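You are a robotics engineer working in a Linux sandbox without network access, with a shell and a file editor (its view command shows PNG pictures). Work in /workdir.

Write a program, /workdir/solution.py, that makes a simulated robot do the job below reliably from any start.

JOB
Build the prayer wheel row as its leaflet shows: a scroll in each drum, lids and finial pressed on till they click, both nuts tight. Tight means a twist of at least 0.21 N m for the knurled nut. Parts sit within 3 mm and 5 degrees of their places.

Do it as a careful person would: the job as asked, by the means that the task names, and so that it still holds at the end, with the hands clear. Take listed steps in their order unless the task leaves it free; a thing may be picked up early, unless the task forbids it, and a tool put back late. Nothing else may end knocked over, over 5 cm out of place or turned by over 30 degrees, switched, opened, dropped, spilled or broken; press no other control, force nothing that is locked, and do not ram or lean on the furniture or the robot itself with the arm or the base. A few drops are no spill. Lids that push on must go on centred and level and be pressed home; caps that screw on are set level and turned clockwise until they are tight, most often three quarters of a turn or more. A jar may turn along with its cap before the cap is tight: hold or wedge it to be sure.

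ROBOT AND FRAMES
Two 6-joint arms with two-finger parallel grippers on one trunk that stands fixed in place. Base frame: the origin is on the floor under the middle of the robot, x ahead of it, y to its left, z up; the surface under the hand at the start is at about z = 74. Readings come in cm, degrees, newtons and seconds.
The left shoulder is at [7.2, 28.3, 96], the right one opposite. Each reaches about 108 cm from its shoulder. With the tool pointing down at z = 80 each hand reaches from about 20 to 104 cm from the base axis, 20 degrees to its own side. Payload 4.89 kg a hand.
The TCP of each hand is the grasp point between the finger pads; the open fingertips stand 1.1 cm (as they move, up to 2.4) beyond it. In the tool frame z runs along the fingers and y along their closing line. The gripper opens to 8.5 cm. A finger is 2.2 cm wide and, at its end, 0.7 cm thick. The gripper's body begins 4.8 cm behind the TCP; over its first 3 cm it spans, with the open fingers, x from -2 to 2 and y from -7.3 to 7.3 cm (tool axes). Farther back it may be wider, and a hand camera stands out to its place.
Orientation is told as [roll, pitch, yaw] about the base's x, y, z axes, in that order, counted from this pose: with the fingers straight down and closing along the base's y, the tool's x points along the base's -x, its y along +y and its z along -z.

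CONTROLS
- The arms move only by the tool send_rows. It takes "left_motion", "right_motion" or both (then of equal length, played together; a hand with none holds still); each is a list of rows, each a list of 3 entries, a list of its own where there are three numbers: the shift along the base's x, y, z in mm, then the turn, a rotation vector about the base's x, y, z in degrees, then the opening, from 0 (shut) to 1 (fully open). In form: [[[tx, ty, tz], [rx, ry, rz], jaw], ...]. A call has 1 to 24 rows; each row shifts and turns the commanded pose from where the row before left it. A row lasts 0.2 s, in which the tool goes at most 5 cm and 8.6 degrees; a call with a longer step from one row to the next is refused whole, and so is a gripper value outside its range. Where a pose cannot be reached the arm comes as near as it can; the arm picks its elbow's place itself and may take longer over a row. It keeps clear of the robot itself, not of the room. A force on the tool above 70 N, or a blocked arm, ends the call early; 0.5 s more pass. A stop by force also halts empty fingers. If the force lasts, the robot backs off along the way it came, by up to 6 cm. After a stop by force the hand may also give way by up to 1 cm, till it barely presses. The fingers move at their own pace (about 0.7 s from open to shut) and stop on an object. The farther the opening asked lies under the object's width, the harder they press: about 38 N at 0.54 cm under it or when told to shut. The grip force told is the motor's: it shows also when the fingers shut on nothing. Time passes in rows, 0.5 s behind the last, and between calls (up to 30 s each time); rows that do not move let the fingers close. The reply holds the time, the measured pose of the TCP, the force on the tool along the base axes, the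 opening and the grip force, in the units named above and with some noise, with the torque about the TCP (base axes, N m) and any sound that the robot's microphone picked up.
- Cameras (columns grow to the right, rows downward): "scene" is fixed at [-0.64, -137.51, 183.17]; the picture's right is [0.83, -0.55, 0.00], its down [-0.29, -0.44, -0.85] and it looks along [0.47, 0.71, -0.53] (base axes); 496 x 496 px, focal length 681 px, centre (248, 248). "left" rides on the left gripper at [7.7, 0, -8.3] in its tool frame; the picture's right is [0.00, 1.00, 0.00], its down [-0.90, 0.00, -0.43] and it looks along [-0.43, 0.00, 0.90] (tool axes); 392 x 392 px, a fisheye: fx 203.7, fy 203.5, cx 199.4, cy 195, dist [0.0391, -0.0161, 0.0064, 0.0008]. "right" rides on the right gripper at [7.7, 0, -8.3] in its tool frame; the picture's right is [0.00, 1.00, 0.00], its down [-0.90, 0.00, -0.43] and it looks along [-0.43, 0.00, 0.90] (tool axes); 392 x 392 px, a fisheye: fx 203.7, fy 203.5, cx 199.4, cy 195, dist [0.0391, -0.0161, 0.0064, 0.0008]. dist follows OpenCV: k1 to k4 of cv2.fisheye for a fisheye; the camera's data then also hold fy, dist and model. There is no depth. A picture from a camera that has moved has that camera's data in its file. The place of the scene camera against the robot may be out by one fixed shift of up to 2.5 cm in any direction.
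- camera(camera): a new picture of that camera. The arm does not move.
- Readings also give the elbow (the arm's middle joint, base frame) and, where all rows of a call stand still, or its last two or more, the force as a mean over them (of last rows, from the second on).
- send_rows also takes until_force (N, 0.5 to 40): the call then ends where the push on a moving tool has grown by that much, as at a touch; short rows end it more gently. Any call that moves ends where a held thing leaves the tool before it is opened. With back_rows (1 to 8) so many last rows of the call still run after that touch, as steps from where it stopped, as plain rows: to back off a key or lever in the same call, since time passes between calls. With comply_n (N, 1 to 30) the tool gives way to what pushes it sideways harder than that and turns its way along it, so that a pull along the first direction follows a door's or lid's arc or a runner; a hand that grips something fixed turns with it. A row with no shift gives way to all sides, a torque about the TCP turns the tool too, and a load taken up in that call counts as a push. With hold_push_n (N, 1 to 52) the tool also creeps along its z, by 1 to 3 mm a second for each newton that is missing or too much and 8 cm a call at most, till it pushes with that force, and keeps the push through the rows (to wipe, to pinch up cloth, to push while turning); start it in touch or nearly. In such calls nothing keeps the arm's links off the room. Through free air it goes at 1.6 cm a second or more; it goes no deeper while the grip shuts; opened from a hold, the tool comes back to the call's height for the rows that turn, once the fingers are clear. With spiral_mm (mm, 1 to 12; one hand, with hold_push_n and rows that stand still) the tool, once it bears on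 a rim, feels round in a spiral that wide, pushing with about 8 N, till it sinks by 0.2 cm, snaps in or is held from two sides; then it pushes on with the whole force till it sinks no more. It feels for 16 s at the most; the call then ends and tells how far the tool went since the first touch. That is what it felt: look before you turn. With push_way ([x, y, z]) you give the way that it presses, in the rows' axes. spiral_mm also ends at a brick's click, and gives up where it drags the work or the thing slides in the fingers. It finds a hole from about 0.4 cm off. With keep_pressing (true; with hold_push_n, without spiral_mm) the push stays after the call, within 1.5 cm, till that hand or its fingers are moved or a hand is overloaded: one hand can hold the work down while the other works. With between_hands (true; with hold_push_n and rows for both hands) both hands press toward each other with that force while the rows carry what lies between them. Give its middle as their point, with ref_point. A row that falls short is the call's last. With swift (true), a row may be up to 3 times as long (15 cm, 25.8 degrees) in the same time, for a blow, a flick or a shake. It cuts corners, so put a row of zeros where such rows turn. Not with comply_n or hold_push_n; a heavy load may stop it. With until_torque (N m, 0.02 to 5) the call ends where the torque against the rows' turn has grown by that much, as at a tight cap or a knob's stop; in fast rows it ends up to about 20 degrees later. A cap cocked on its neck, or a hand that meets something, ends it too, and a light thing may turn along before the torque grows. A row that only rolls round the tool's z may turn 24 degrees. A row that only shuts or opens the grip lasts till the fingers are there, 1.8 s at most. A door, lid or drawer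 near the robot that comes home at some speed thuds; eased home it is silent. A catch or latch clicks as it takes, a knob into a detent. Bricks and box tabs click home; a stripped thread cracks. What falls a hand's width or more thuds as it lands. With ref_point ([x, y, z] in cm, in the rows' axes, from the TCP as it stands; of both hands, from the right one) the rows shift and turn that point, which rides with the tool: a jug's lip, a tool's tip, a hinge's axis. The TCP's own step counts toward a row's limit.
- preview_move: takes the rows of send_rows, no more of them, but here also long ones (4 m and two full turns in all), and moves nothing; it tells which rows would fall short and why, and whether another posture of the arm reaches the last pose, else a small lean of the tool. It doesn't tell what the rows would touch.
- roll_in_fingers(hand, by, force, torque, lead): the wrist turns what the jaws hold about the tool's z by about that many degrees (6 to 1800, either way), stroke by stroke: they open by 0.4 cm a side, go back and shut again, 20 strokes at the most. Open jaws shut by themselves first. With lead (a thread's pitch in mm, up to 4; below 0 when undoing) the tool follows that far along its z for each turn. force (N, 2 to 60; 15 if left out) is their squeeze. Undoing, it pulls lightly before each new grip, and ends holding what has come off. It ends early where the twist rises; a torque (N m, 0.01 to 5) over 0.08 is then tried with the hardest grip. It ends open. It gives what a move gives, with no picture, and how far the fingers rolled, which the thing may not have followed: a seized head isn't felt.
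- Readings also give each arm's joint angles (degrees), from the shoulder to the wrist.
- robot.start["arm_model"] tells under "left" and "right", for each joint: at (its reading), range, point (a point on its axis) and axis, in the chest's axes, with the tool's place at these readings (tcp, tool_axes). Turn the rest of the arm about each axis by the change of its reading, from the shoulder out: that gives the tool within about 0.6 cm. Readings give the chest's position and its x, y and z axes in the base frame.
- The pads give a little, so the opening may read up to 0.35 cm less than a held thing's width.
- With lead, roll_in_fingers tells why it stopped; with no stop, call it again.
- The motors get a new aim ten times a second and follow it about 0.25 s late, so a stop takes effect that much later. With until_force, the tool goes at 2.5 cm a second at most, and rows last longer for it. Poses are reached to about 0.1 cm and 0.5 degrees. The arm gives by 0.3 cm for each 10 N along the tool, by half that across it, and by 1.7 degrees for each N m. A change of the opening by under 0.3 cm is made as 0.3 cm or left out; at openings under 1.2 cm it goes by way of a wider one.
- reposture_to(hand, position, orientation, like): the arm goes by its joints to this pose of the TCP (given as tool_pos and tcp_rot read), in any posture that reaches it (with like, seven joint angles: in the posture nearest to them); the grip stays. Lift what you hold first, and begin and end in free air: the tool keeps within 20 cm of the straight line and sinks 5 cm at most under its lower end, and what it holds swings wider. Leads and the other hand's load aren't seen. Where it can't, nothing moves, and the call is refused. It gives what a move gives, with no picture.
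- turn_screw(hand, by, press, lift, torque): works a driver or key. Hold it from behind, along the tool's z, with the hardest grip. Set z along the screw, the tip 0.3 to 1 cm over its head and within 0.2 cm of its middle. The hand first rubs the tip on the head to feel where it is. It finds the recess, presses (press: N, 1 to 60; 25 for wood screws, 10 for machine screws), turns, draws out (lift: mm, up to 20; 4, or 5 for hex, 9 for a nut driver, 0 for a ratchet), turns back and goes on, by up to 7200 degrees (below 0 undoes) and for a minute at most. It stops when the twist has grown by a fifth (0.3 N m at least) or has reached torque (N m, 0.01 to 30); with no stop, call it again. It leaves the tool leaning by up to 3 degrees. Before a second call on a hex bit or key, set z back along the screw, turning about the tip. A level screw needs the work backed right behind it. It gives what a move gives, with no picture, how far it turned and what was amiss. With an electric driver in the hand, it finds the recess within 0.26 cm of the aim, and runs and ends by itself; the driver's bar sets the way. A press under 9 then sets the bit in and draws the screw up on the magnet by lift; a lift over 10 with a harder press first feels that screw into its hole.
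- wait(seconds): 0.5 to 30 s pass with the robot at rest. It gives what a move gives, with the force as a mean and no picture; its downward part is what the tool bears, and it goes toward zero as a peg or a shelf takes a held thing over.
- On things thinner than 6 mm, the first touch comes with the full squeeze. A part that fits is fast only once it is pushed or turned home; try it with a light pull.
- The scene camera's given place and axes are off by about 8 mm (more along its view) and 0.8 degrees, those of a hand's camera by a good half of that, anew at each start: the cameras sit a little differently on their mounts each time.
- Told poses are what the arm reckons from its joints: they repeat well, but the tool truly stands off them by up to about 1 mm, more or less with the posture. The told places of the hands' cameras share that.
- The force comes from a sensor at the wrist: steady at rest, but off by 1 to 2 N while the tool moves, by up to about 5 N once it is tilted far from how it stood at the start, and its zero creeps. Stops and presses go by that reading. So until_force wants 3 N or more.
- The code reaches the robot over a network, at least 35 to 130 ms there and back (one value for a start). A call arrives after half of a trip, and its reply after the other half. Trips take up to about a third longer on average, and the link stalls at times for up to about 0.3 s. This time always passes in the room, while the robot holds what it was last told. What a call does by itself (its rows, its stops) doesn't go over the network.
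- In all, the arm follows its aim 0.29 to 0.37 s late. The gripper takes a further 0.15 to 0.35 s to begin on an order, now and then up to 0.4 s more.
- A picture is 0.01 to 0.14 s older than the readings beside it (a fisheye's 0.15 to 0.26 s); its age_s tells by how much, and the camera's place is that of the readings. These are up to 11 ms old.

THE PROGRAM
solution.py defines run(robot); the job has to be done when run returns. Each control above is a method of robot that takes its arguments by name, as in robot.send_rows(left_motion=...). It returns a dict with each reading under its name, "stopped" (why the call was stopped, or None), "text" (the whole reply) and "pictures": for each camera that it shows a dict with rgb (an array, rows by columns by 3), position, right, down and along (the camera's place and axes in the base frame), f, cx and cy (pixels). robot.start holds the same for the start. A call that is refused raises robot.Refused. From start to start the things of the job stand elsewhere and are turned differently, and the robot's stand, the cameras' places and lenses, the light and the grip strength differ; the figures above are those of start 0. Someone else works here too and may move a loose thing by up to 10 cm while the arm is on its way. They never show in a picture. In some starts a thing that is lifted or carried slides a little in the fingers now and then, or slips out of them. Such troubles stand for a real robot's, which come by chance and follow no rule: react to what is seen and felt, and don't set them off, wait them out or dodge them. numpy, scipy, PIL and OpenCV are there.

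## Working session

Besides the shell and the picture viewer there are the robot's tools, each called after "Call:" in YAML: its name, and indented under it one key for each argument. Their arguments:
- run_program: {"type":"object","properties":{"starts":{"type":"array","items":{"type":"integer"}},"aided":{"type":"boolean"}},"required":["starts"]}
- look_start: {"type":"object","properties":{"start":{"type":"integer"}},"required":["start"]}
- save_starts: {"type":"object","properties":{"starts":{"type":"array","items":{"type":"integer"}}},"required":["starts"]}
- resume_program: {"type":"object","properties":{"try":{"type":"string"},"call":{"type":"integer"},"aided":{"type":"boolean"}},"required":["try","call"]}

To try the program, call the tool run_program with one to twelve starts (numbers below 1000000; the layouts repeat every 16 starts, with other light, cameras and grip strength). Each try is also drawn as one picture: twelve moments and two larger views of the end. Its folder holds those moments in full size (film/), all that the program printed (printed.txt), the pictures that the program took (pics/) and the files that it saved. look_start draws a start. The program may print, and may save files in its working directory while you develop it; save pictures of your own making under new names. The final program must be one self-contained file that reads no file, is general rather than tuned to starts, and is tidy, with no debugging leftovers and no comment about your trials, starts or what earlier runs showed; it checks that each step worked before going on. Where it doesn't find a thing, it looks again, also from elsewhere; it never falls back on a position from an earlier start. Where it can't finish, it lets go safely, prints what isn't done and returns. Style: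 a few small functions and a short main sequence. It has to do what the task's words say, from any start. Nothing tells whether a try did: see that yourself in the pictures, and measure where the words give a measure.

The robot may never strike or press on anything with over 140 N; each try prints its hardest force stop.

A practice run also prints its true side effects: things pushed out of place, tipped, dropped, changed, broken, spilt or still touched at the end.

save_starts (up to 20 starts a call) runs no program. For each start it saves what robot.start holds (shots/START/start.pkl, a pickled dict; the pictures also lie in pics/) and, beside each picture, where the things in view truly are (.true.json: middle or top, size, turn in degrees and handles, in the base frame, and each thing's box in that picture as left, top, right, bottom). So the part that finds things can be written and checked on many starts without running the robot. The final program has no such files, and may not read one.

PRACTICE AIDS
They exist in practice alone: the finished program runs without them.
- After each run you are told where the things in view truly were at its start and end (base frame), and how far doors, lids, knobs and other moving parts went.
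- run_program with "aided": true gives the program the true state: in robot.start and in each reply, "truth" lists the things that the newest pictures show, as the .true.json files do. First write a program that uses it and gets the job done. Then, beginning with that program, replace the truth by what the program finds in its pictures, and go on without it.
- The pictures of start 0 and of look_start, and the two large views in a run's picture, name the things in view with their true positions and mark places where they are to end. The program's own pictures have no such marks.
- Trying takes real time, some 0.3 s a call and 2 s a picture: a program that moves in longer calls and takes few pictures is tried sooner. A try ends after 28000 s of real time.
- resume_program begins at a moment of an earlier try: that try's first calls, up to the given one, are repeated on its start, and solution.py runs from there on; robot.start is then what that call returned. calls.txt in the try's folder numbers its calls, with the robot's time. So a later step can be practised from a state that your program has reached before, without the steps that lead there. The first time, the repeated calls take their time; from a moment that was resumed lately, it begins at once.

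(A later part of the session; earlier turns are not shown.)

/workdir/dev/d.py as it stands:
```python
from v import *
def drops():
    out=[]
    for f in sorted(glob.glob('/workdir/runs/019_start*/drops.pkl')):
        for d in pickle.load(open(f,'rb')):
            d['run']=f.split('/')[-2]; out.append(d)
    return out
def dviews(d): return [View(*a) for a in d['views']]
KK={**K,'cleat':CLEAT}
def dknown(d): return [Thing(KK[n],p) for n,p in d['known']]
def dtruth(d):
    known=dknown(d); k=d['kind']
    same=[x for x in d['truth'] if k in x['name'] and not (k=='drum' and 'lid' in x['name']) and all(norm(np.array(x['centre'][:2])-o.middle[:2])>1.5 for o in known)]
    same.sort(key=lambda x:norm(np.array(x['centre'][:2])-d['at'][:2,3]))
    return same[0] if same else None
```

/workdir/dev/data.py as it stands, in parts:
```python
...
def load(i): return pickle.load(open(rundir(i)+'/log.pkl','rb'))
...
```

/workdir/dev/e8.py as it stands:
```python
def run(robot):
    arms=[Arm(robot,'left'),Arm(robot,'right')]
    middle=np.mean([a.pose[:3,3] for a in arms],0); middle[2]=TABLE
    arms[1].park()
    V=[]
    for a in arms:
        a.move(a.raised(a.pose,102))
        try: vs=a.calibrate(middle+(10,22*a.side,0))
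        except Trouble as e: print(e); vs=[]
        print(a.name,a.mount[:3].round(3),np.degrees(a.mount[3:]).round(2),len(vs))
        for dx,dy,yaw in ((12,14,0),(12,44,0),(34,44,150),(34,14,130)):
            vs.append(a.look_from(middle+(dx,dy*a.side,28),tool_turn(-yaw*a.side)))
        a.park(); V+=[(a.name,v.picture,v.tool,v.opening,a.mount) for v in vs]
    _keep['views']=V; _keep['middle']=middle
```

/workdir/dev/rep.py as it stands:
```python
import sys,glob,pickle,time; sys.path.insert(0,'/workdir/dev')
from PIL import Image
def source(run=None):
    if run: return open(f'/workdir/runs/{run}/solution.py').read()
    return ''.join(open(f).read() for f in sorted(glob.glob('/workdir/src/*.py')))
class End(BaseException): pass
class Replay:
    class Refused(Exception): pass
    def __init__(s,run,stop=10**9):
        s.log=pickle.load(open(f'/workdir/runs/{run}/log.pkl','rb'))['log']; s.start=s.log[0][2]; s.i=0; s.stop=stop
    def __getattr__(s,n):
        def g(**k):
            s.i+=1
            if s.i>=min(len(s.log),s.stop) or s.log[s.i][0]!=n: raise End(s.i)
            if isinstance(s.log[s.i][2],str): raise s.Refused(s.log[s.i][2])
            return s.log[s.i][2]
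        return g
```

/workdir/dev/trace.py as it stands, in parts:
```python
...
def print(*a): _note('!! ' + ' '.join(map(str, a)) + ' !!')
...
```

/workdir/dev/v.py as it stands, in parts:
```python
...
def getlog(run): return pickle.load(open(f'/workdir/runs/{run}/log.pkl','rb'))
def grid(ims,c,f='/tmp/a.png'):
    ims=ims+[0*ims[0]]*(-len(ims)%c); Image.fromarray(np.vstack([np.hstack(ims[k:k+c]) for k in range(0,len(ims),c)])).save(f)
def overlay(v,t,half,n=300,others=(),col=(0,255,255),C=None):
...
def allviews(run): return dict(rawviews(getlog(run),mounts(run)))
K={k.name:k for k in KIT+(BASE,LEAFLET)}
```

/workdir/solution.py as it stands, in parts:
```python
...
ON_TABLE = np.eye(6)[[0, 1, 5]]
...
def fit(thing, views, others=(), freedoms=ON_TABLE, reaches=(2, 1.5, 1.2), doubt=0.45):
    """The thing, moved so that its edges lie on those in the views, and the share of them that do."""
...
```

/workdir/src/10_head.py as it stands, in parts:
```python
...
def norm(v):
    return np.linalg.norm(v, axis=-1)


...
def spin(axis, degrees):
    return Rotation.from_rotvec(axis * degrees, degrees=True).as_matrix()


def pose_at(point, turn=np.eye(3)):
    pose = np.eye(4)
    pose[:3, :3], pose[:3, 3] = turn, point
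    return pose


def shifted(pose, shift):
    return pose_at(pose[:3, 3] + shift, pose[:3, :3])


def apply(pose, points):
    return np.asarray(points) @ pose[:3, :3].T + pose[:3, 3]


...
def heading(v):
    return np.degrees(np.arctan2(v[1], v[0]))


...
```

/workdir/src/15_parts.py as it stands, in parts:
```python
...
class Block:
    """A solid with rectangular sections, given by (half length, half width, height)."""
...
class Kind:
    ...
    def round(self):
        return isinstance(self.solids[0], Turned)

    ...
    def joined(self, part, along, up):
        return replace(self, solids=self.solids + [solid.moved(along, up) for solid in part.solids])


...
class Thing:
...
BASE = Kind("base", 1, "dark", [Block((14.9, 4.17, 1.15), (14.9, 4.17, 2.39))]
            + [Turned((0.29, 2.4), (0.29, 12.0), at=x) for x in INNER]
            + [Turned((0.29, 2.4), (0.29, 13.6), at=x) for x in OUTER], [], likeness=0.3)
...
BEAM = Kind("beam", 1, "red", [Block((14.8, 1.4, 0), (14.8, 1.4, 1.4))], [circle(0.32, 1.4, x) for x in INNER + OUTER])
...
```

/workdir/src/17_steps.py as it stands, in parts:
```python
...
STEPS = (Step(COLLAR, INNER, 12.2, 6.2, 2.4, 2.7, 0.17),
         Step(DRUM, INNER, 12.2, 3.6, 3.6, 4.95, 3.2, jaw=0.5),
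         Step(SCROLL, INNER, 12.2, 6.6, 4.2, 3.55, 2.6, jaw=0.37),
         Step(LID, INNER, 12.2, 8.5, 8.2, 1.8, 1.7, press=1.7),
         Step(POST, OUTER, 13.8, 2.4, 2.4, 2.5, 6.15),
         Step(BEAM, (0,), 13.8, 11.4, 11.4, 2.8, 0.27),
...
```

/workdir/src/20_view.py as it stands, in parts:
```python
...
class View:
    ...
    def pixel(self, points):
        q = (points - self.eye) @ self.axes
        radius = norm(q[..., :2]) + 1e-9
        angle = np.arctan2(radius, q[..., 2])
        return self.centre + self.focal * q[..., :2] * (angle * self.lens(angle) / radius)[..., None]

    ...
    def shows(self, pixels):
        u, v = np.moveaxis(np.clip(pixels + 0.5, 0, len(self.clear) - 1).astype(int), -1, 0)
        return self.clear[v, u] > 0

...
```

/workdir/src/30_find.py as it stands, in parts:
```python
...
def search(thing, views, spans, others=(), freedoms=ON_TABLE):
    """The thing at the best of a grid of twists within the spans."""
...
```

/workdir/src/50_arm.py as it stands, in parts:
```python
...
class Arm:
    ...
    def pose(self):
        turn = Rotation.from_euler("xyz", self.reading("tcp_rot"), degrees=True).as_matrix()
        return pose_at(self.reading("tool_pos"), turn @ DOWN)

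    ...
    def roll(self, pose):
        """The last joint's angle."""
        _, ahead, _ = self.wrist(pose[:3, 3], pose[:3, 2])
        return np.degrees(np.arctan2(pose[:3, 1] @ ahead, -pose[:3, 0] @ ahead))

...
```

View /tmp/a.png

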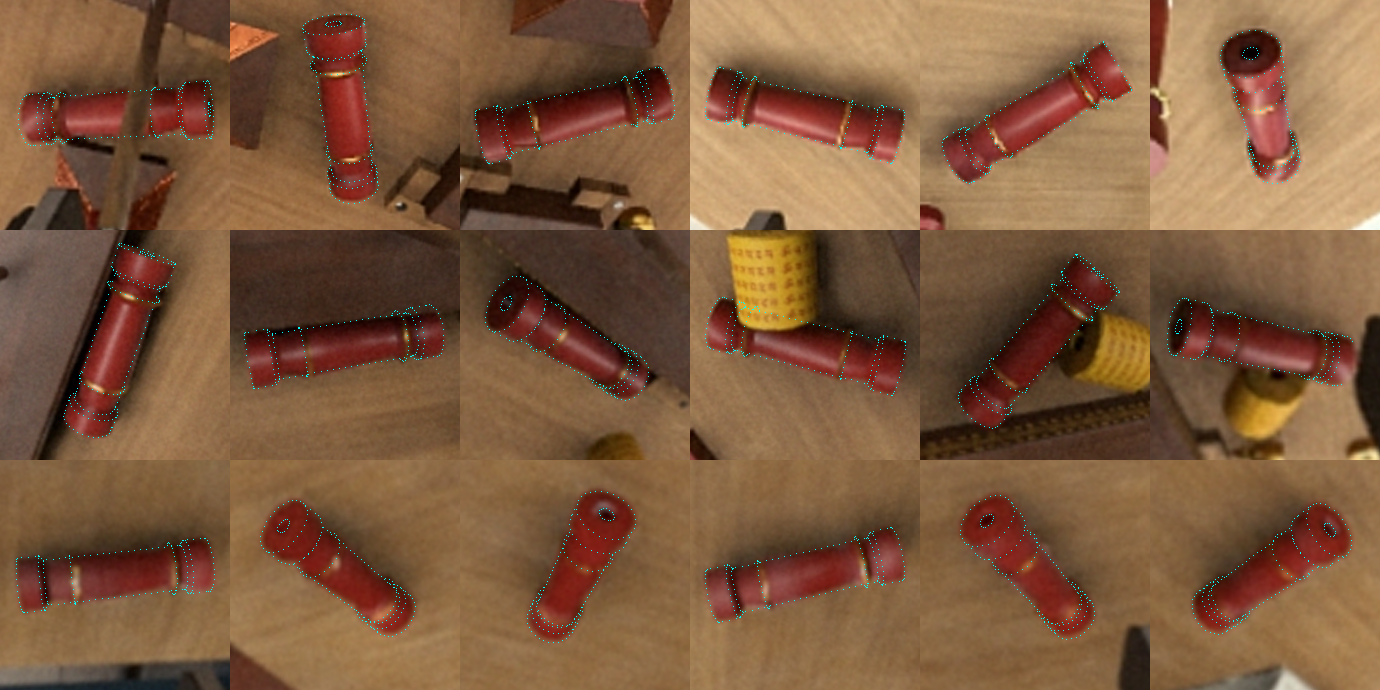

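```bash
cd /workdir/dev && cat > e1.py <<'E'
from v import *
ims=[]
for run in ('018_start1','018_start3','018_start4','018_start5','018_start10','018_start11','018_start15'):
    L=getlog(run); F=[f for f in L['fits'] if f[2]=='base']; ref=np.median([f[4][:3,3] for f in F[:12]],0); y0=np.median([heading(f[4][:,0]) for f in F[:12]])
    H=[f for f in L['fits'] if f[1]=='thread' and f[2]!='base']
    line=''
    for f in F:
        h=[g for g in H if g[0]==f[0]][0]; arm=L['log'][f[0]-1][1]['camera'][0]
        place=round((np.linalg.inv(f[4])@h[4])[0,3],0); R=pose_at(ref,spin(Z,y0))
        d=(apply(f[4],(place,0,0))-apply(R,(place,0,0)))[:2]
        line+=f' {h[2][:2]}{arm}({d[0]*100:.0f},{d[1]*100:.0f})'
    print(run[4:],line)
    print('   spirals:',[ln.split()[1] for ln in open(f'/workdir/runs/{run}/trace.txt') if 'SPIRAL' in ln])
E
OMP_NUM_THREADS=1 python e1.py
```

```text
start1  col(3,1) col(1,2) col(2,0) drl(-0,-5) drl(-3,-1) drl(2,-1) scl(-1,-1) scl(-3,-0) scl(1,1) lil(-5,-1) lil(-2,10) lil(1,14) por(-13,-0) por(-21,-5) bel(-19,6) nur(-27,-13) nul(-8,-4) ror(-56,-22) fil(-18,-6)
   spirals: ['lid', 'beam', 'nut', 'roof']
start3  cor(-9,3) cor(-1,4) col(-3,-2) drl(-1,-0) drl(-1,-6) drl(4,-3) scl(-0,-1) scl(1,1) scl(4,0) lir(1,1) lil(-2,2) lil(1,-2) por(-5,6) pol(-3,-6) ber(-2,6) nur(-3,6) nul(-4,5) ror(13,16) fil(-14,-1)
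   spirals: ['beam', 'nut', 'roof', 'finial']
start4  cor(2,2) cor(6,0) cor(6,4) drr(7,-0) drr(8,0) drl(-2,-0) scl(-8,-3) scl(-5,-0) scr(10,-4) lil(-7,1) lil(-5,-1) lil(-12,4) por(1,2) pol(-12,-15) ber(-14,-1) nur(5,1) nul(-20,20) ror(-2,2) fir(6,-9)
   spirals: ['lid', 'nut', 'roof']
start5  col(-0,1) col(-1,-2) col(2,-2) drl(0,-0) drl(-1,0) drl(3,-2) scl(-1,2) scl(-2,-0) scl(3,-1) lil(2,0) lil(1,4) lil(2,7) pol(-1,-5) pol(-7,-0) bel(1,-4) nur(-11,-9) nul(-3,-4) ror(-12,4) fir(-9,-3)
   spirals: ['lid', 'nut']
start10  cor(-1,-7) col(2,5) cor(0,-4) drr(3,-1) drl(-7,12) drl(-1,1) scr(2,-4) scl(-5,7) scr(0,-5) lir(-0,-5) lil(0,5) lil(-1,6) por(-3,-2) por(3,-4) ber(1,-8) nur(5,-5) nur(1,-12) ror(-10,-11) fil(-2,-15)
   spirals: ['roof']
start11  col(-1,-0) col(5,-1) cor(-12,-7) drl(-0,-0) drl(-2,-4) drl(1,0) scl(0,4) scl(-0,2) scl(-1,3) lil(-1,-1) lil(2,6) lil(1,8) pol(3,-2) por(-8,7) bel(-1,8) nul(3,0) nur(-19,10) ror(-41,-9) fir(-30,2)
   spirals: ['nut', 'roof']
start15  cor(-1,-0) cor(1,-5) cor(-2,-5) drr(-1,-1) drr(0,-3) drr(1,-1) scr(-1,0) scr(-1,3) scr(2,3) lir(-2,8) lir(5,4) lir(-1,12) por(0,9) por(7,12) ber(13,5) nur(12,4) nur(15,7) ror(35,2) fir(10,10)
   spirals: ['roof']
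```

```bash
cd /workdir/dev && cat > e2.py <<'E'
from v import *
import re
ims=[]
def built(run):
    L=getlog(run); V=allviews(run); F=[f for f in L['fits'] if f[2]=='base']; H={f[0]:f for f in L['fits'] if f[1]=='thread' and f[2]!='base'}
    ref=pose_at(np.median([f[4][:3,3] for f in F[:9]],0),spin(Z,np.median([heading(f[4][:,0]) for f in F[:9]]))); kind=BASE
    for f in F:
        h=H[f[0]]; st=next(s for s in STEPS if s.kind.name==h[2]); place=min(st.places,key=lambda p:abs(p-(np.linalg.inv(ref)@h[4])[0,3]))
        yield V[f[0]-1],kind,ref,Thing(K[h[2]],h[3]),st,place,L['log'][f[0]-1][1]['camera']
        kind=kind.joined(st.kind,place,st.seat)
if __name__=='__main__':
  for run in ('018_start1','018_start11'):
    for v,kind,ref,held,st,place,arm in list(built(run))[-4:-1]:
        ims.append(overlay(v,Thing(kind,ref),11,460,[held],C=apply(ref,(place*.7,0,9))))
  grid(ims,3)
E
OMP_NUM_THREADS=1 python e2.py
```

```text
(no output)
```

View /tmp/a.png

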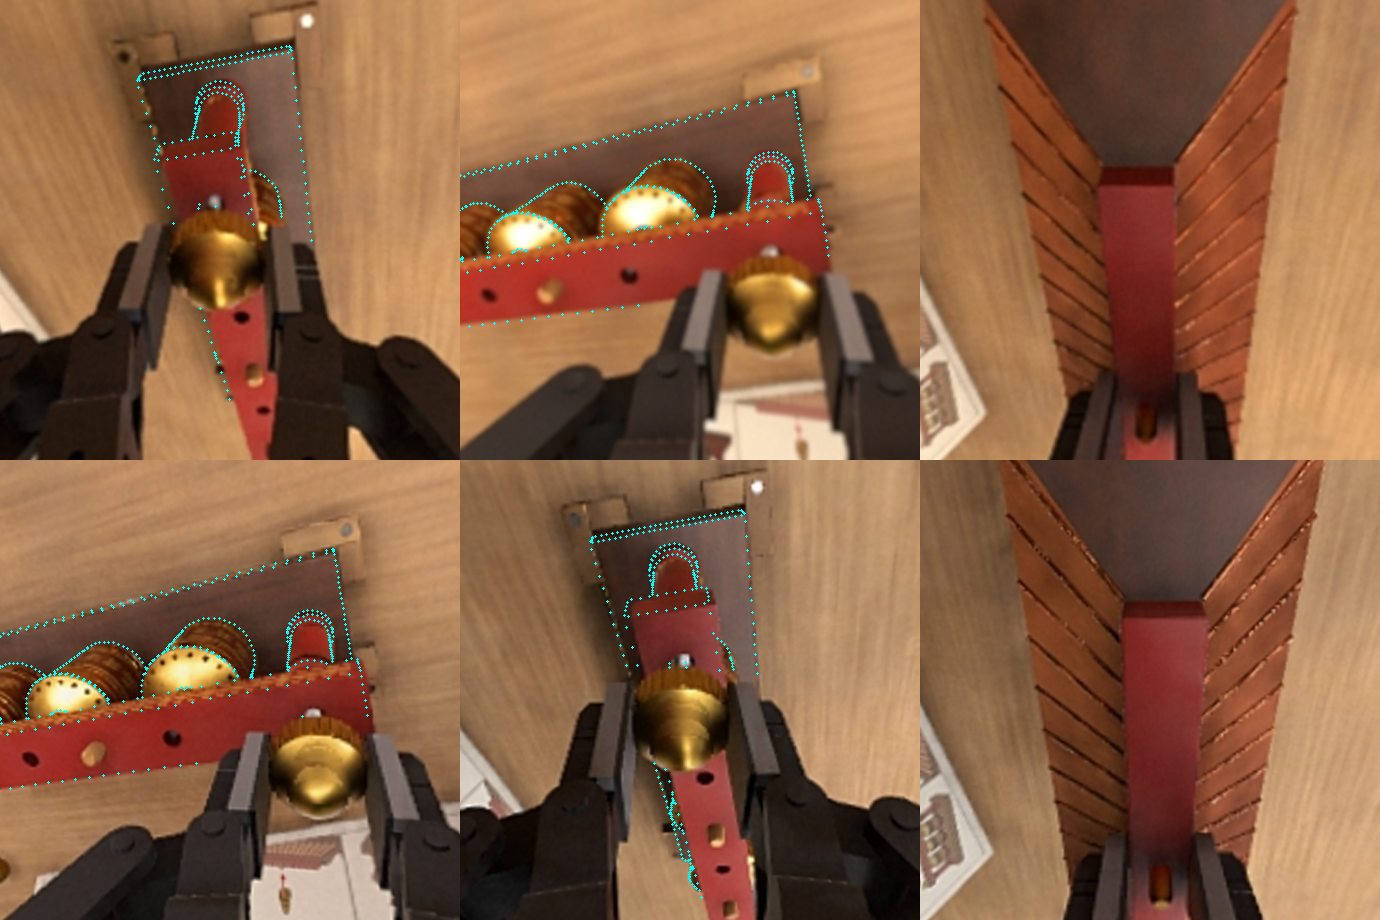

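```bash
cd /workdir/dev && grep -h " beam " ../runs/018_start*/trace.txt | cut -c1-170; cat > e3.py <<'E'
from e2 import *
from d import drops,dviews,dknown
D=drops(); S=[]
for d in D:
    kn=dknown(d)
    for th in kn:
        if th.kind is BEAM:
            vs=[v for v in dviews(d) if norm(v.eye-th.middle)<27 and v.shows(v.pixel(th.middle))]
            if len(vs)>=2: S.append([vs,[o for o in kn if o is not th and norm(o.middle-th.middle)<22],th.pose])
print(len(S)); S=S[::max(1,len(S)//8)]
def mk(q): return replace(BEAM,solids=[Block((q[0],q[1],0),(q[0],q[1],q[2]))])
def sc(q):
    tot=0
    for vs,kn,p in S: tot+=fit(Thing(mk(q),p),vs,[])[1]
    return tot/len(S)
q=np.array([14.8,1.4,1.4])
for j in (1,2,0,1):
    xs=q[j]+np.linspace(-.2,.2,9); ys=[]
    for x in xs: r=q.copy(); r[j]=x; ys.append(sc(r))
    q[j]=xs[np.argmax(ys)]; print(j,q,np.round(ys,2))
E
OMP_NUM_THREADS=1 python e3.py
```

```text
#367 beam l lean0 (64,-22)->0 look(.16,.19) g2.81 p(.02,.16)s41 t(.17,-.08)s37 b(.01,.11)0.4ds32 T12.71 SPIRAL(.18,-.10,-1.35) T11.41 c(-.03)s10l48 
#369 beam r lean0 (63,-38)->0 look(-.02,.02) g2.79 p(-.08,-.04)s48 t(.14,.12)s42 b(-.03,-.04)s35 T11.38 c(-.05)s50l71 
#336 beam l lean8 (73,-22)->0 look(.14,.06) g2.80 p(-.08,.08)s47 t(-.01,-.01)s49 b(.06,.00)0.1ds37 T11.36 c(.00)s40l64 
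#311 beam r lean0 (57,-75)->0 look(.02,-.04) g2.81 p(-.03,.13)s40 t(.06,.05)s43 b(.11,-.07)0.1ds36 T11.42 c(.01)s39l67 
#356 beam r lean10 (100,-31)->0 look(.12,.08) g2.88 p(.05,.10)s31 t(-.13,-.01)s25 b(.01,.12)0.2ds31 T13.97 SPIRAL(-.10,-.17,-2.67) T11.27 c(-.07)s41l72 
#337 beam r lean0 (71,-35)->0 look(.04,-.01) g2.81 p(.05,.11)s12 t(.10,-.20)s41 b(.03,.13)0.6ds28 T11.39 c(-.12)s25l63 
#334 beam l lean0 (63,-16)->0 look(.02,.03) g2.79 p(.01,.06)s37 t(.03,-.03)s33 b(.02,-.04)0.1ds44 T11.40 c(-.00)s36l60 
2
1 [14.8   1.35  1.4 ] [0.28 0.32 0.36 0.47 0.46 0.42 0.35 0.27 0.23]
2 [14.8   1.35  1.4 ] [0.36 0.39 0.42 0.45 0.47 0.46 0.41 0.4  0.4 ]
0 [14.8   1.35  1.4 ] [0.43 0.44 0.44 0.45 0.47 0.46 0.46 0.45 0.45]
1 [14.8   1.35  1.4 ] [0.25 0.28 0.32 0.36 0.47 0.46 0.42 0.35 0.27]
```

```bash
cd /workdir/dev && cat > e4.py <<'E'
from e2 import *
import collections
R=collections.defaultdict(list)
for run in sys.argv[1:]:
    for v,kind,ref,held,st,place,arm in built('018_start'+run):
        row=[]
        for dz in (0,.3,.6,1.):
            h=Thing(held.kind,shifted(held.pose,Z*dz)); fr=np.array([[*v.tool[:3,0],0,0,0],[*v.tool[:3,2],0,0,0]])
            a,sa=fit(h,[v],[],ON_TABLE[:2],doubt=.05)
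            b,sb=fit(search(h,[v],(.8,1.2),[],fr),[v],[],ON_TABLE[:2],doubt=.05)
            row+=[sa,sb,norm(b.point-h.point)]
        R[st.kind.name].append(row)
pickle.dump(dict(R),open(f'/tmp/e4_{sys.argv[1]}.pkl','wb'))
E
export OMP_NUM_THREADS=1; python e4.py 0 1 3 4 5 6 & python e4.py 7 9 10 11 15; wait; python - <<'E'
import pickle,numpy as np
A,B=[pickle.load(open(f'/tmp/e4_{i}.pkl','rb')) for i in (0,7)]
for k in A:
    r=np.array(A[k]+B.get(k,[])); line=f'{k:7s} n={len(r)} share {np.percentile(r[:,0],[0,10,50]).round(2)} gain0 {np.sort(r[:,1]/r[:,0])[-3:].round(2)} '
    for j in (1,2,3): line+=f' | {np.percentile(r[:,3*j+1]/r[:,3*j],[10,50]).round(2)} s{np.percentile(r[:,3*j]/r[:,0],[50,90]).round(2)}'
    print(line)
E
```

```text
collar  n=33 share [0.28 0.31 0.35] gain0 [1.1  1.1  1.27]  | [1.32 3.96] s[0.25 0.76] | [1.88 2.5 ] s[0.42 0.55] | [1.95 3.47] s[0.28 0.55]
drum    n=33 share [0.1  0.2  0.26] gain0 [1.31 1.35 2.75]  | [1.02 1.38] s[0.75 1.01] | [1.59 2.16] s[0.49 0.62] | [1.65 2.07] s[0.49 0.7 ]
scroll  n=30 share [0.29 0.3  0.36] gain0 [1.32 1.32 1.43]  | [0.98 1.25] s[0.81 1.14] | [1.78 2.64] s[0.46 0.63] | [1.78 2.46] s[0.47 0.59]
lid     n=27 share [0.28 0.31 0.36] gain0 [1.38 1.7  1.75]  | [1.16 1.92] s[0.53 1.12] | [2.23 2.56] s[0.45 0.56] | [2.3  2.74] s[0.44 0.5 ]
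post    n=14 share [0.2  0.21 0.25] gain0 [1.1  1.13 1.22]  | [1.1  1.56] s[0.67 0.87] | [1.35 1.56] s[0.64 0.75] | [1.2  1.48] s[0.68 0.89]
beam    n=7 share [0.12 0.21 0.33] gain0 [1.26 1.64 1.88]  | [1.77 1.98] s[0.66 0.76] | [1.47 2.02] s[0.51 1.18] | [1.95 2.8 ] s[0.42 0.93]
nut     n=14 share [0.19 0.22 0.25] gain0 [1.06 1.09 1.11]  | [0.87 1.16] s[0.74 0.98] | [1.4  2.11] s[0.46 0.7 ] | [1.37 1.63] s[0.61 0.73]
roof    n=7 share [0.12 0.17 0.22] gain0 [1.47 1.55 1.7 ]  | [1.26 1.39] s[1.04 1.3 ] | [1.32 1.79] s[0.75 1.17] | [1.89 2.41] s[0.61 0.83]
finial  n=7 share [0.11 0.17 0.23] gain0 [1.31 1.37 1.48]  | [0.99 1.53] s[0.77 1.05] | [1.27 1.55] s[0.8  0.96] | [1.29 1.73] s[0.56 0.89]
```

```bash
cd /workdir/dev && cat > e5.py <<'E'
from e2 import *
ims=[]
for run in '0 1 3 4 5 6 7 9 10 11 15'.split():
    L=getlog('018_start'+run); V=allviews('018_start'+run); P=[f for f in L['fits'] if f[1]=='pick_up']
    for f in L['fits']:
        if f[1]!='thread' or f[2] not in('drum','lid','beam','roof'): continue
        v=V[f[0]-1]; h=Thing(K[f[2]],f[3]); fr=np.array([[*v.tool[:3,0],0,0,0],[*v.tool[:3,2],0,0,0]])
        a,sa=fit(h,[v],[],ON_TABLE[:2],doubt=.05); b,sb=fit(search(h,[v],(.8,1.2),[],fr),[v],[],ON_TABLE[:2],doubt=.05)
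        if sb/sa>1.6:
            p=[g for g in P if g[0]<f[0]][-1]; print(run,f[0],f[2],round(sa,2),round(sb,2),((b.point-h.point)@v.tool[:3,:3]).round(2))
            C=h.middle; half=4.5 if h.kind.round else 6
            hp=Thing(h.kind,p[4]); ims+=[overlay(V[p[0]-1],hp,half,260),overlay(v,h,half,260)]
grid(ims,4)
E
OMP_NUM_THREADS=1 python e5.py
```

```text
3 370 beam 0.27 0.45 [-0.36 -0.02  0.24]
4 351 beam 0.12 0.22 [-0.64 -0.05  0.84]
7 198 drum 0.1 0.29 [ 0.19  0.01 -0.47]
7 266 lid 0.28 0.48 [ 0.11  0.01 -0.24]
7 292 lid 0.3 0.52 [ 0.23  0.02 -0.36]
7 318 lid 0.2 0.35 [-0.07 -0.03 -0.2 ]
7 335 lid 0.19 0.34 [-0.02  0.03 -0.23]
11 449 roof 0.22 0.37 [-0.03  0.05 -0.23]
```

View /tmp/a.png

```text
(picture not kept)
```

```bash
cd /workdir/dev && cat > e6.py <<'E'
from e2 import *
import collections
def silhouette(thing, view):
    mask = np.zeros(view.rgb.shape[:2], np.uint8)
    for rims in itertools.pairwise(thing.kind.solids[0].rims):
        pixels = view.pixel(apply(thing.pose, np.vstack(rims)[:, :3]))
        cv2.fillConvexPoly(mask, cv2.convexHull(np.round(16 * pixels).astype(np.int32)), 1, shift=4)
    return mask
def relief(view):
    c=np.sqrt(sum(cv2.Sobel(view.lab,-1,*o)**2 for o in((1,0),(0,1))).sum(2))/8
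    r=c/(c+4); return (r-cv2.GaussianBlur(r,(0,0),4))*view.clear
def test(thing,a,b,sh=(0,0)):
    mask=cv2.dilate(silhouette(thing,a),np.ones((5,5)))
    A=relief(a)*mask; B=np.roll(relief(b),sh,(0,1))
    m=cv2.matchTemplate(np.pad(B,20),A,cv2.TM_CCORR)/np.sum(A*A)
    return m[19:22,19:22].max(),m.max()
R=collections.defaultdict(list)
for run in sys.argv[1:]:
    L=getlog('018_start'+run); V=allviews('018_start'+run); P=[f for f in L['fits'] if f[1]=='pick_up']
    for f in L['fits']:
        if f[1]!='thread' or f[2]=='base': continue
        p=[g for g in P if g[0]<f[0]][-1]; t=Thing(K[f[2]],p[4])
        R[f[2]].append(test(t,V[p[0]-1],V[f[0]-1])+test(t,V[p[0]-1],V[f[0]-1],(4,0)))
for k,r in R.items():
    r=np.array(r); print(k,len(r),'same',np.percentile(r[:,0],[0,10,50]).round(2),'ratio',np.sort(r[:,0]/r[:,1])[:3].round(2),'slid4',np.percentile(r[:,2]/r[:,3],[50,90,100]).round(2))
E
cat > e7.py <<'E'
from e2 import *
for run in '1 3 4 5 10 11 15'.split():
    L=getlog('018_start'+run); pose=[f for f in L['fits'] if f[2]=='base'][0][3]; line=''
    for j,(v,kind,ref,held,st,place,arm) in enumerate(built('018_start'+run)):
        if j==0: line+=f' start{((pose-ref)[:2,3]*100).round()} {heading(pose[:,0])-heading(ref[:,0]):.2f}'
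        b,s=fit(Thing(kind,pose),[v],[held],ON_TABLE*(1,1,1,1,1,.05),(3,2,1.2),.03); pose=b.pose
        d=(apply(pose,(place,0,0))-apply(ref,(place,0,0)))[:2]; line+=f' {st.kind.name[:2]}{arm[0]}({d[0]*100:.0f},{d[1]*100:.0f})'
    print(run,line)
E
export OMP_NUM_THREADS=1; python e6.py 0 1 3 4 5 6 7 9 10 11 15 > /tmp/o1 2>&1 & python e7.py; wait; cat /tmp/o1
```

```text
1  start[-8. -0.] 0.09 col(2,1) col(-0,3) col(2,0) drl(-0,-4) drl(0,1) drl(3,-1) scl(-1,-1) scl(-3,1) scl(1,1) lil(-5,-1) lil(-3,10) lil(1,13) por(-14,-0) por(-23,-5) bel(-18,-4) nur(-24,-7) nul(-9,-6) ror(-16,-10) fil(-16,-6)
3  start[-16.  -6.] -0.04 cor(-8,2) cor(-0,4) col(-3,-1) drl(-1,-1) drl(1,-5) drl(5,-3) scl(1,-0) scl(2,1) scl(6,0) lir(3,2) lil(-1,3) lil(1,-2) por(-3,3) pol(-4,-1) ber(-0,1) nur(-1,7) nul(-6,9) ror(-4,14) fil(-9,4)
4  start[-18.  -9.] -0.33 cor(-3,3) cor(0,1) cor(3,4) drr(2,0) drr(3,1) drl(-3,-1) scl(-11,-3) scl(-9,-1) scr(4,-3) lil(-8,1) lil(-10,-1) lil(-17,4) por(-12,-0) pol(-18,-7) ber(-16,-7) nur(-7,2) nul(-22,3) ror(-14,3) fir(-1,-6)
5  start[ -7. -13.] -0.25 col(-0,1) col(0,-2) col(1,-1) drl(-0,-0) drl(-2,1) drl(2,-1) scl(-0,3) scl(-1,0) scl(2,-0) lil(-0,-0) lil(1,2) lil(2,7) pol(-4,2) pol(-8,-0) bel(1,-2) nur(-12,-9) nul(-2,-3) ror(-9,3) fir(-9,-3)
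10  start[ 1. -4.] -0.25 cor(-1,-4) col(2,5) cor(1,-3) drr(3,0) drl(0,7) drl(-1,3) scr(1,-2) scl(3,7) scr(0,-4) lir(0,-3) lil(0,6) lil(-1,7) por(-3,-2) por(2,-3) ber(1,-4) nur(1,-3) nur(0,-7) ror(4,-10) fil(-2,-12)
11  start[ 0. -5.] 0.02 col(-0,0) col(4,-0) cor(-12,-6) drl(-0,-0) drl(-1,-3) drl(1,-0) scl(1,4) scl(0,2) scl(-1,3) lil(-1,-0) lil(2,5) lil(1,8) pol(6,3) por(-9,5) bel(-3,6) nul(3,1) nur(-15,-1) ror(-14,-6) fir(-23,0)
15  start[-3.  1.] 0.03 cor(-1,0) cor(1,-4) cor(-1,-3) drr(-0,-1) drr(2,0) drr(3,-2) scr(-0,1) scr(-1,4) scr(4,4) lir(-1,7) lir(4,5) lir(-1,11) por(-0,9) por(7,13) ber(13,9) nur(5,6) nur(14,8) ror(18,5) fir(13,8)
collar 33 same [0.49 0.66 0.84] ratio [0.55 1.   1.  ] slid4 [-0.05  0.06  1.  ]
drum 33 same [0.57 0.62 0.71] ratio [1. 1. 1.] slid4 [0.1  0.18 0.28]
scroll 30 same [0.75 0.82 0.87] ratio [1. 1. 1.] slid4 [0.2  0.3  0.41]
lid 29 same [0.54 0.61 0.71] ratio [1. 1. 1.] slid4 [0.11 0.17 0.22]
post 14 same [0.73 0.75 0.86] ratio [1. 1. 1.] slid4 [0.19 0.28 0.39]
beam 7 same [0.72 0.74 0.86] ratio [1. 1. 1.] slid4 [0.78 0.82 0.82]
nut 14 same [0.48 0.5  0.68] ratio [1. 1. 1.] slid4 [0.03 0.17 0.17]
roof 7 same [0.7  0.7  0.73] ratio [1. 1. 1.] slid4 [0.53 0.59 0.59]
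finial 9 same [0.17 0.28 0.35] ratio [1. 1. 1.] slid4 [0.03 0.18 0.48]
```

```bash
cd /workdir/dev && sed -n '1,15p' e6.py > e8.py && cat >> e8.py <<'E'
ims=[]
for run in '0 1 3 4 5 6 7 9 10 11 15'.split():
    L=getlog('018_start'+run); V=allviews('018_start'+run); P=[f for f in L['fits'] if f[1]=='pick_up']
    for f in L['fits']:
        if f[1]!='thread' or f[2]!='collar': continue
        p=[g for g in P if g[0]<f[0]][-1]; t=Thing(K[f[2]],p[4]); a,b=test(t,V[p[0]-1],V[f[0]-1])
        if a/b<.9:
            print(run,f[0],V[p[0]-1].opening,V[f[0]-1].opening); ims+=[overlay(V[p[0]-1],t,3,300),overlay(V[f[0]-1],Thing(t.kind,f[3]),3,300)]
            print([ln for ln in open(f'/workdir/runs/018_start{run}/trace.txt') if 'collar' in ln])
grid(ims,2)
E
OMP_NUM_THREADS=1 python e8.py
```

```text
Traceback (most recent call last):
  File "/workdir/dev/e8.py", line 21, in <module>
    p=[g for g in P if g[0]<f[0]][-1]; t=Thing(K[f[2]],p[4]); a,b=test(t,V[p[0]-1],V[f[0]-1])
                                                              ^^^
TypeError: cannot unpack non-iterable NoneType object
```

View /tmp/a.png

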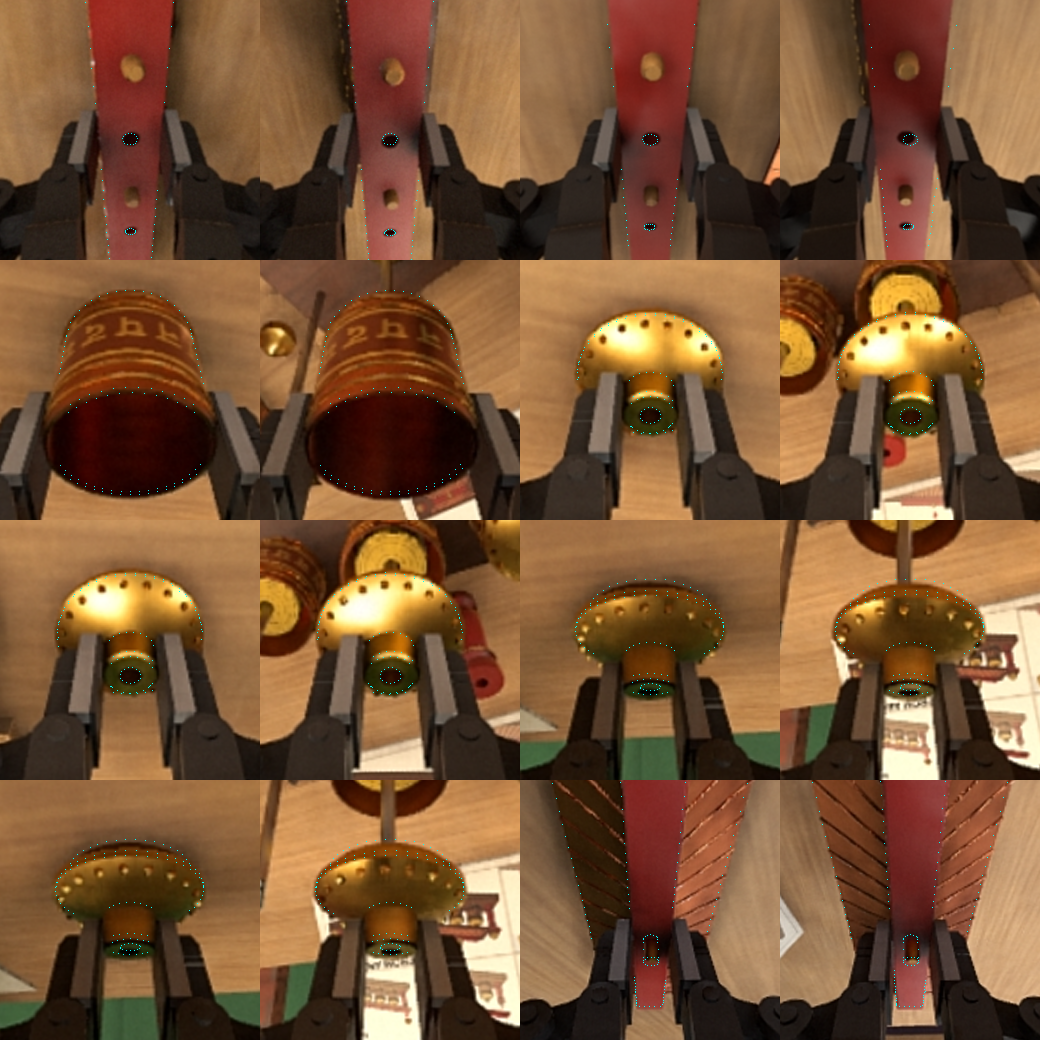

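```bash
cd /workdir/dev && sed -i '15a\    return m[19:22,19:22].max(),m.max()' e8.py && sed -n 12,17p e8.py && OMP_NUM_THREADS=1 python e8.py && python -c "
from PIL import Image; print(Image.open('/tmp/a.png').size)"
```

```text
def test(thing,a,b,sh=(0,0)):
    mask=cv2.dilate(silhouette(thing,a),np.ones((5,5)))
    A=relief(a)*mask; B=np.roll(relief(b),sh,(0,1))
    m=cv2.matchTemplate(np.pad(B,20),A,cv2.TM_CCORR)/np.sum(A*A)
    return m[19:22,19:22].max(),m.max()
ims=[]
6 62 2.59 2.59
['#51 collar r lean0 (60,-24)->0 look(.04,.01) g2.59 p(-.01,-.09)s32 t(.21,.02)s39 b(.02,.01)0.2ds33 v6.24 c(-.03)s25l81 \n', '#69 collar r lean0 (62,6)->-7.0 look(.06,-.15) g2.80 p(-.00,-.05)s33 t(-.03,.00)s34 b(-.02,.04)0.4ds25 v6.28 c(-.04)s29l85 \n', '#86 collar r lean0 (72,-13)->7.0 look(.03,-.05) g2.59 p(-.01,-.09)s40 t(.06,.08)s35 b(.04,-.07)0.3ds31 T12.07 SPIRAL(.03,.27,.00) v5.06 c(.24)s17l79 \n']
(600, 300)
```

View /tmp/a.png

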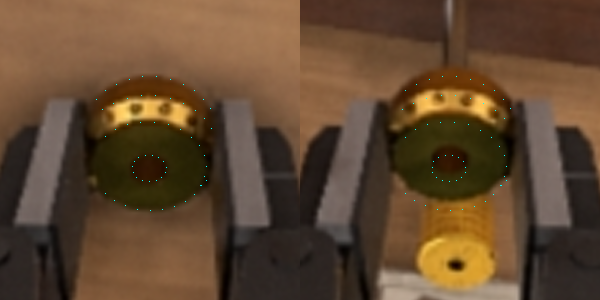

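```bash
cd /workdir && cp -r src /tmp/src_018 && grep -h "roll" runs/018_start1/trace.txt | cut -c1-420; grep -h "finial" runs/018_start{1,4}/trace.txt | cut -c1-330; python - <<'E'
import pickle
L=pickle.load(open('/workdir/runs/018_start1/log.pkl','rb'))['log']
for n,k,r in L:
    if n=='roll_in_fingers' and r['stopped']: print(r['stopped'], '|', [ (a,b) for a,b in r.items() if 'roll' in a or 'torque' in a]); break
print({r.get('heard') if isinstance(r.get('heard'),str) else str(r.get('heard')) for n,k,r in L if isinstance(r,dict)})
E
```

```text
#186 scroll l lean0 (68,39)->0 look(-.07,.05) g3.76 p(-.05,.16)s34 t(.10,-.02)s36 b(-.04,.00)0.1ds26 v6.76 c(.00)s0l18 
#203 scroll l lean0 (86,29)->7.0 look(.03,.06) g3.48 p(-.01,.15)s31 t(.11,-.02)s36 b(-.02,.01)s24 v6.69 c(.00)s0l25 
#220 scroll l lean40 (111,45)->None look(.05,.04) g3.48 p(-.06,.01)s16 T-0.00 look(.16,.17) 
#236 scroll l lean0 (61,-2)->-7.0 look(-.06,-.03) g3.48 p(-.04,.13)s28 t(.06,.01)s40 b(.04,.01)0.1ds30 v6.49 c(.00)s0l32 
#388 nut r lean0 (68,-31)->-12.8 look(.05,-.04) g2.92 p(-.03,.01)s22 t(-.06,.10)s25 b(.03,-.19)0.1ds24 T13.77 SPIRAL(-.02,-.17,-.10) v13.28 roll720@89.60 roll720@89.52 roll720@89.24 roll16@89.25[o the torque asked for] c(.00)s19l71 
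#432 nut l lean0 (58,1)->12.8 look(-.04,-.02) g2.68 p(-.02,.09)s21 t(-.01,.09)s25 b(.06,.09)0.4ds28 T13.41 roll720@89.78 roll720@89.51 roll720@89.34 roll0@89.34[o the torque asked for] c(-.49)s10l62 
#474 finial l lean28 (65,10)->0 look(.05,-.09) g1.76 p(-.02,.05)s24 t(-.06,-.00)s17 b(.38,.16)1.0ds29 T16.55 g1.76 push20@92.87 push35@91.43 push50@91.42 !! no click from the finial !! c(.36)s15l57 
#438 finial r lean28 (98,-28)->0 look(.11,.07) g1.76 p(.03,-.03)s21 t(-.01,.25)s21 !! the finial has slid in the fingers; trying again !! T1.06 look(.01,-.10) 
#457 finial r lean28 (98,-28)->0 look(.02,.01) g1.76 p(.01,-.06)s23 t(-.02,.28)s24 !! the finial has slid in the fingers; trying again !! T1.07 look(.05,.01) 
#476 finial r lean28 (98,-28)->0 look(-.01,-.02) g1.76 p(-.01,-.04)s19 t(-.01,.20)s25 b(.08,-.11)0.2ds31 T16.69 g1.87 push20@92.98 push35@91.58 <snap> c(.07)s23l75 
the twist at the wrist rose to the torque asked for | [('left_wrist_torque', [0.15, -0.06, 0.01]), ('right_wrist_torque', [0.14, -0.05, -0.02]), ('fingers rolled', 16.0)]
{'snap', 'None'}
```

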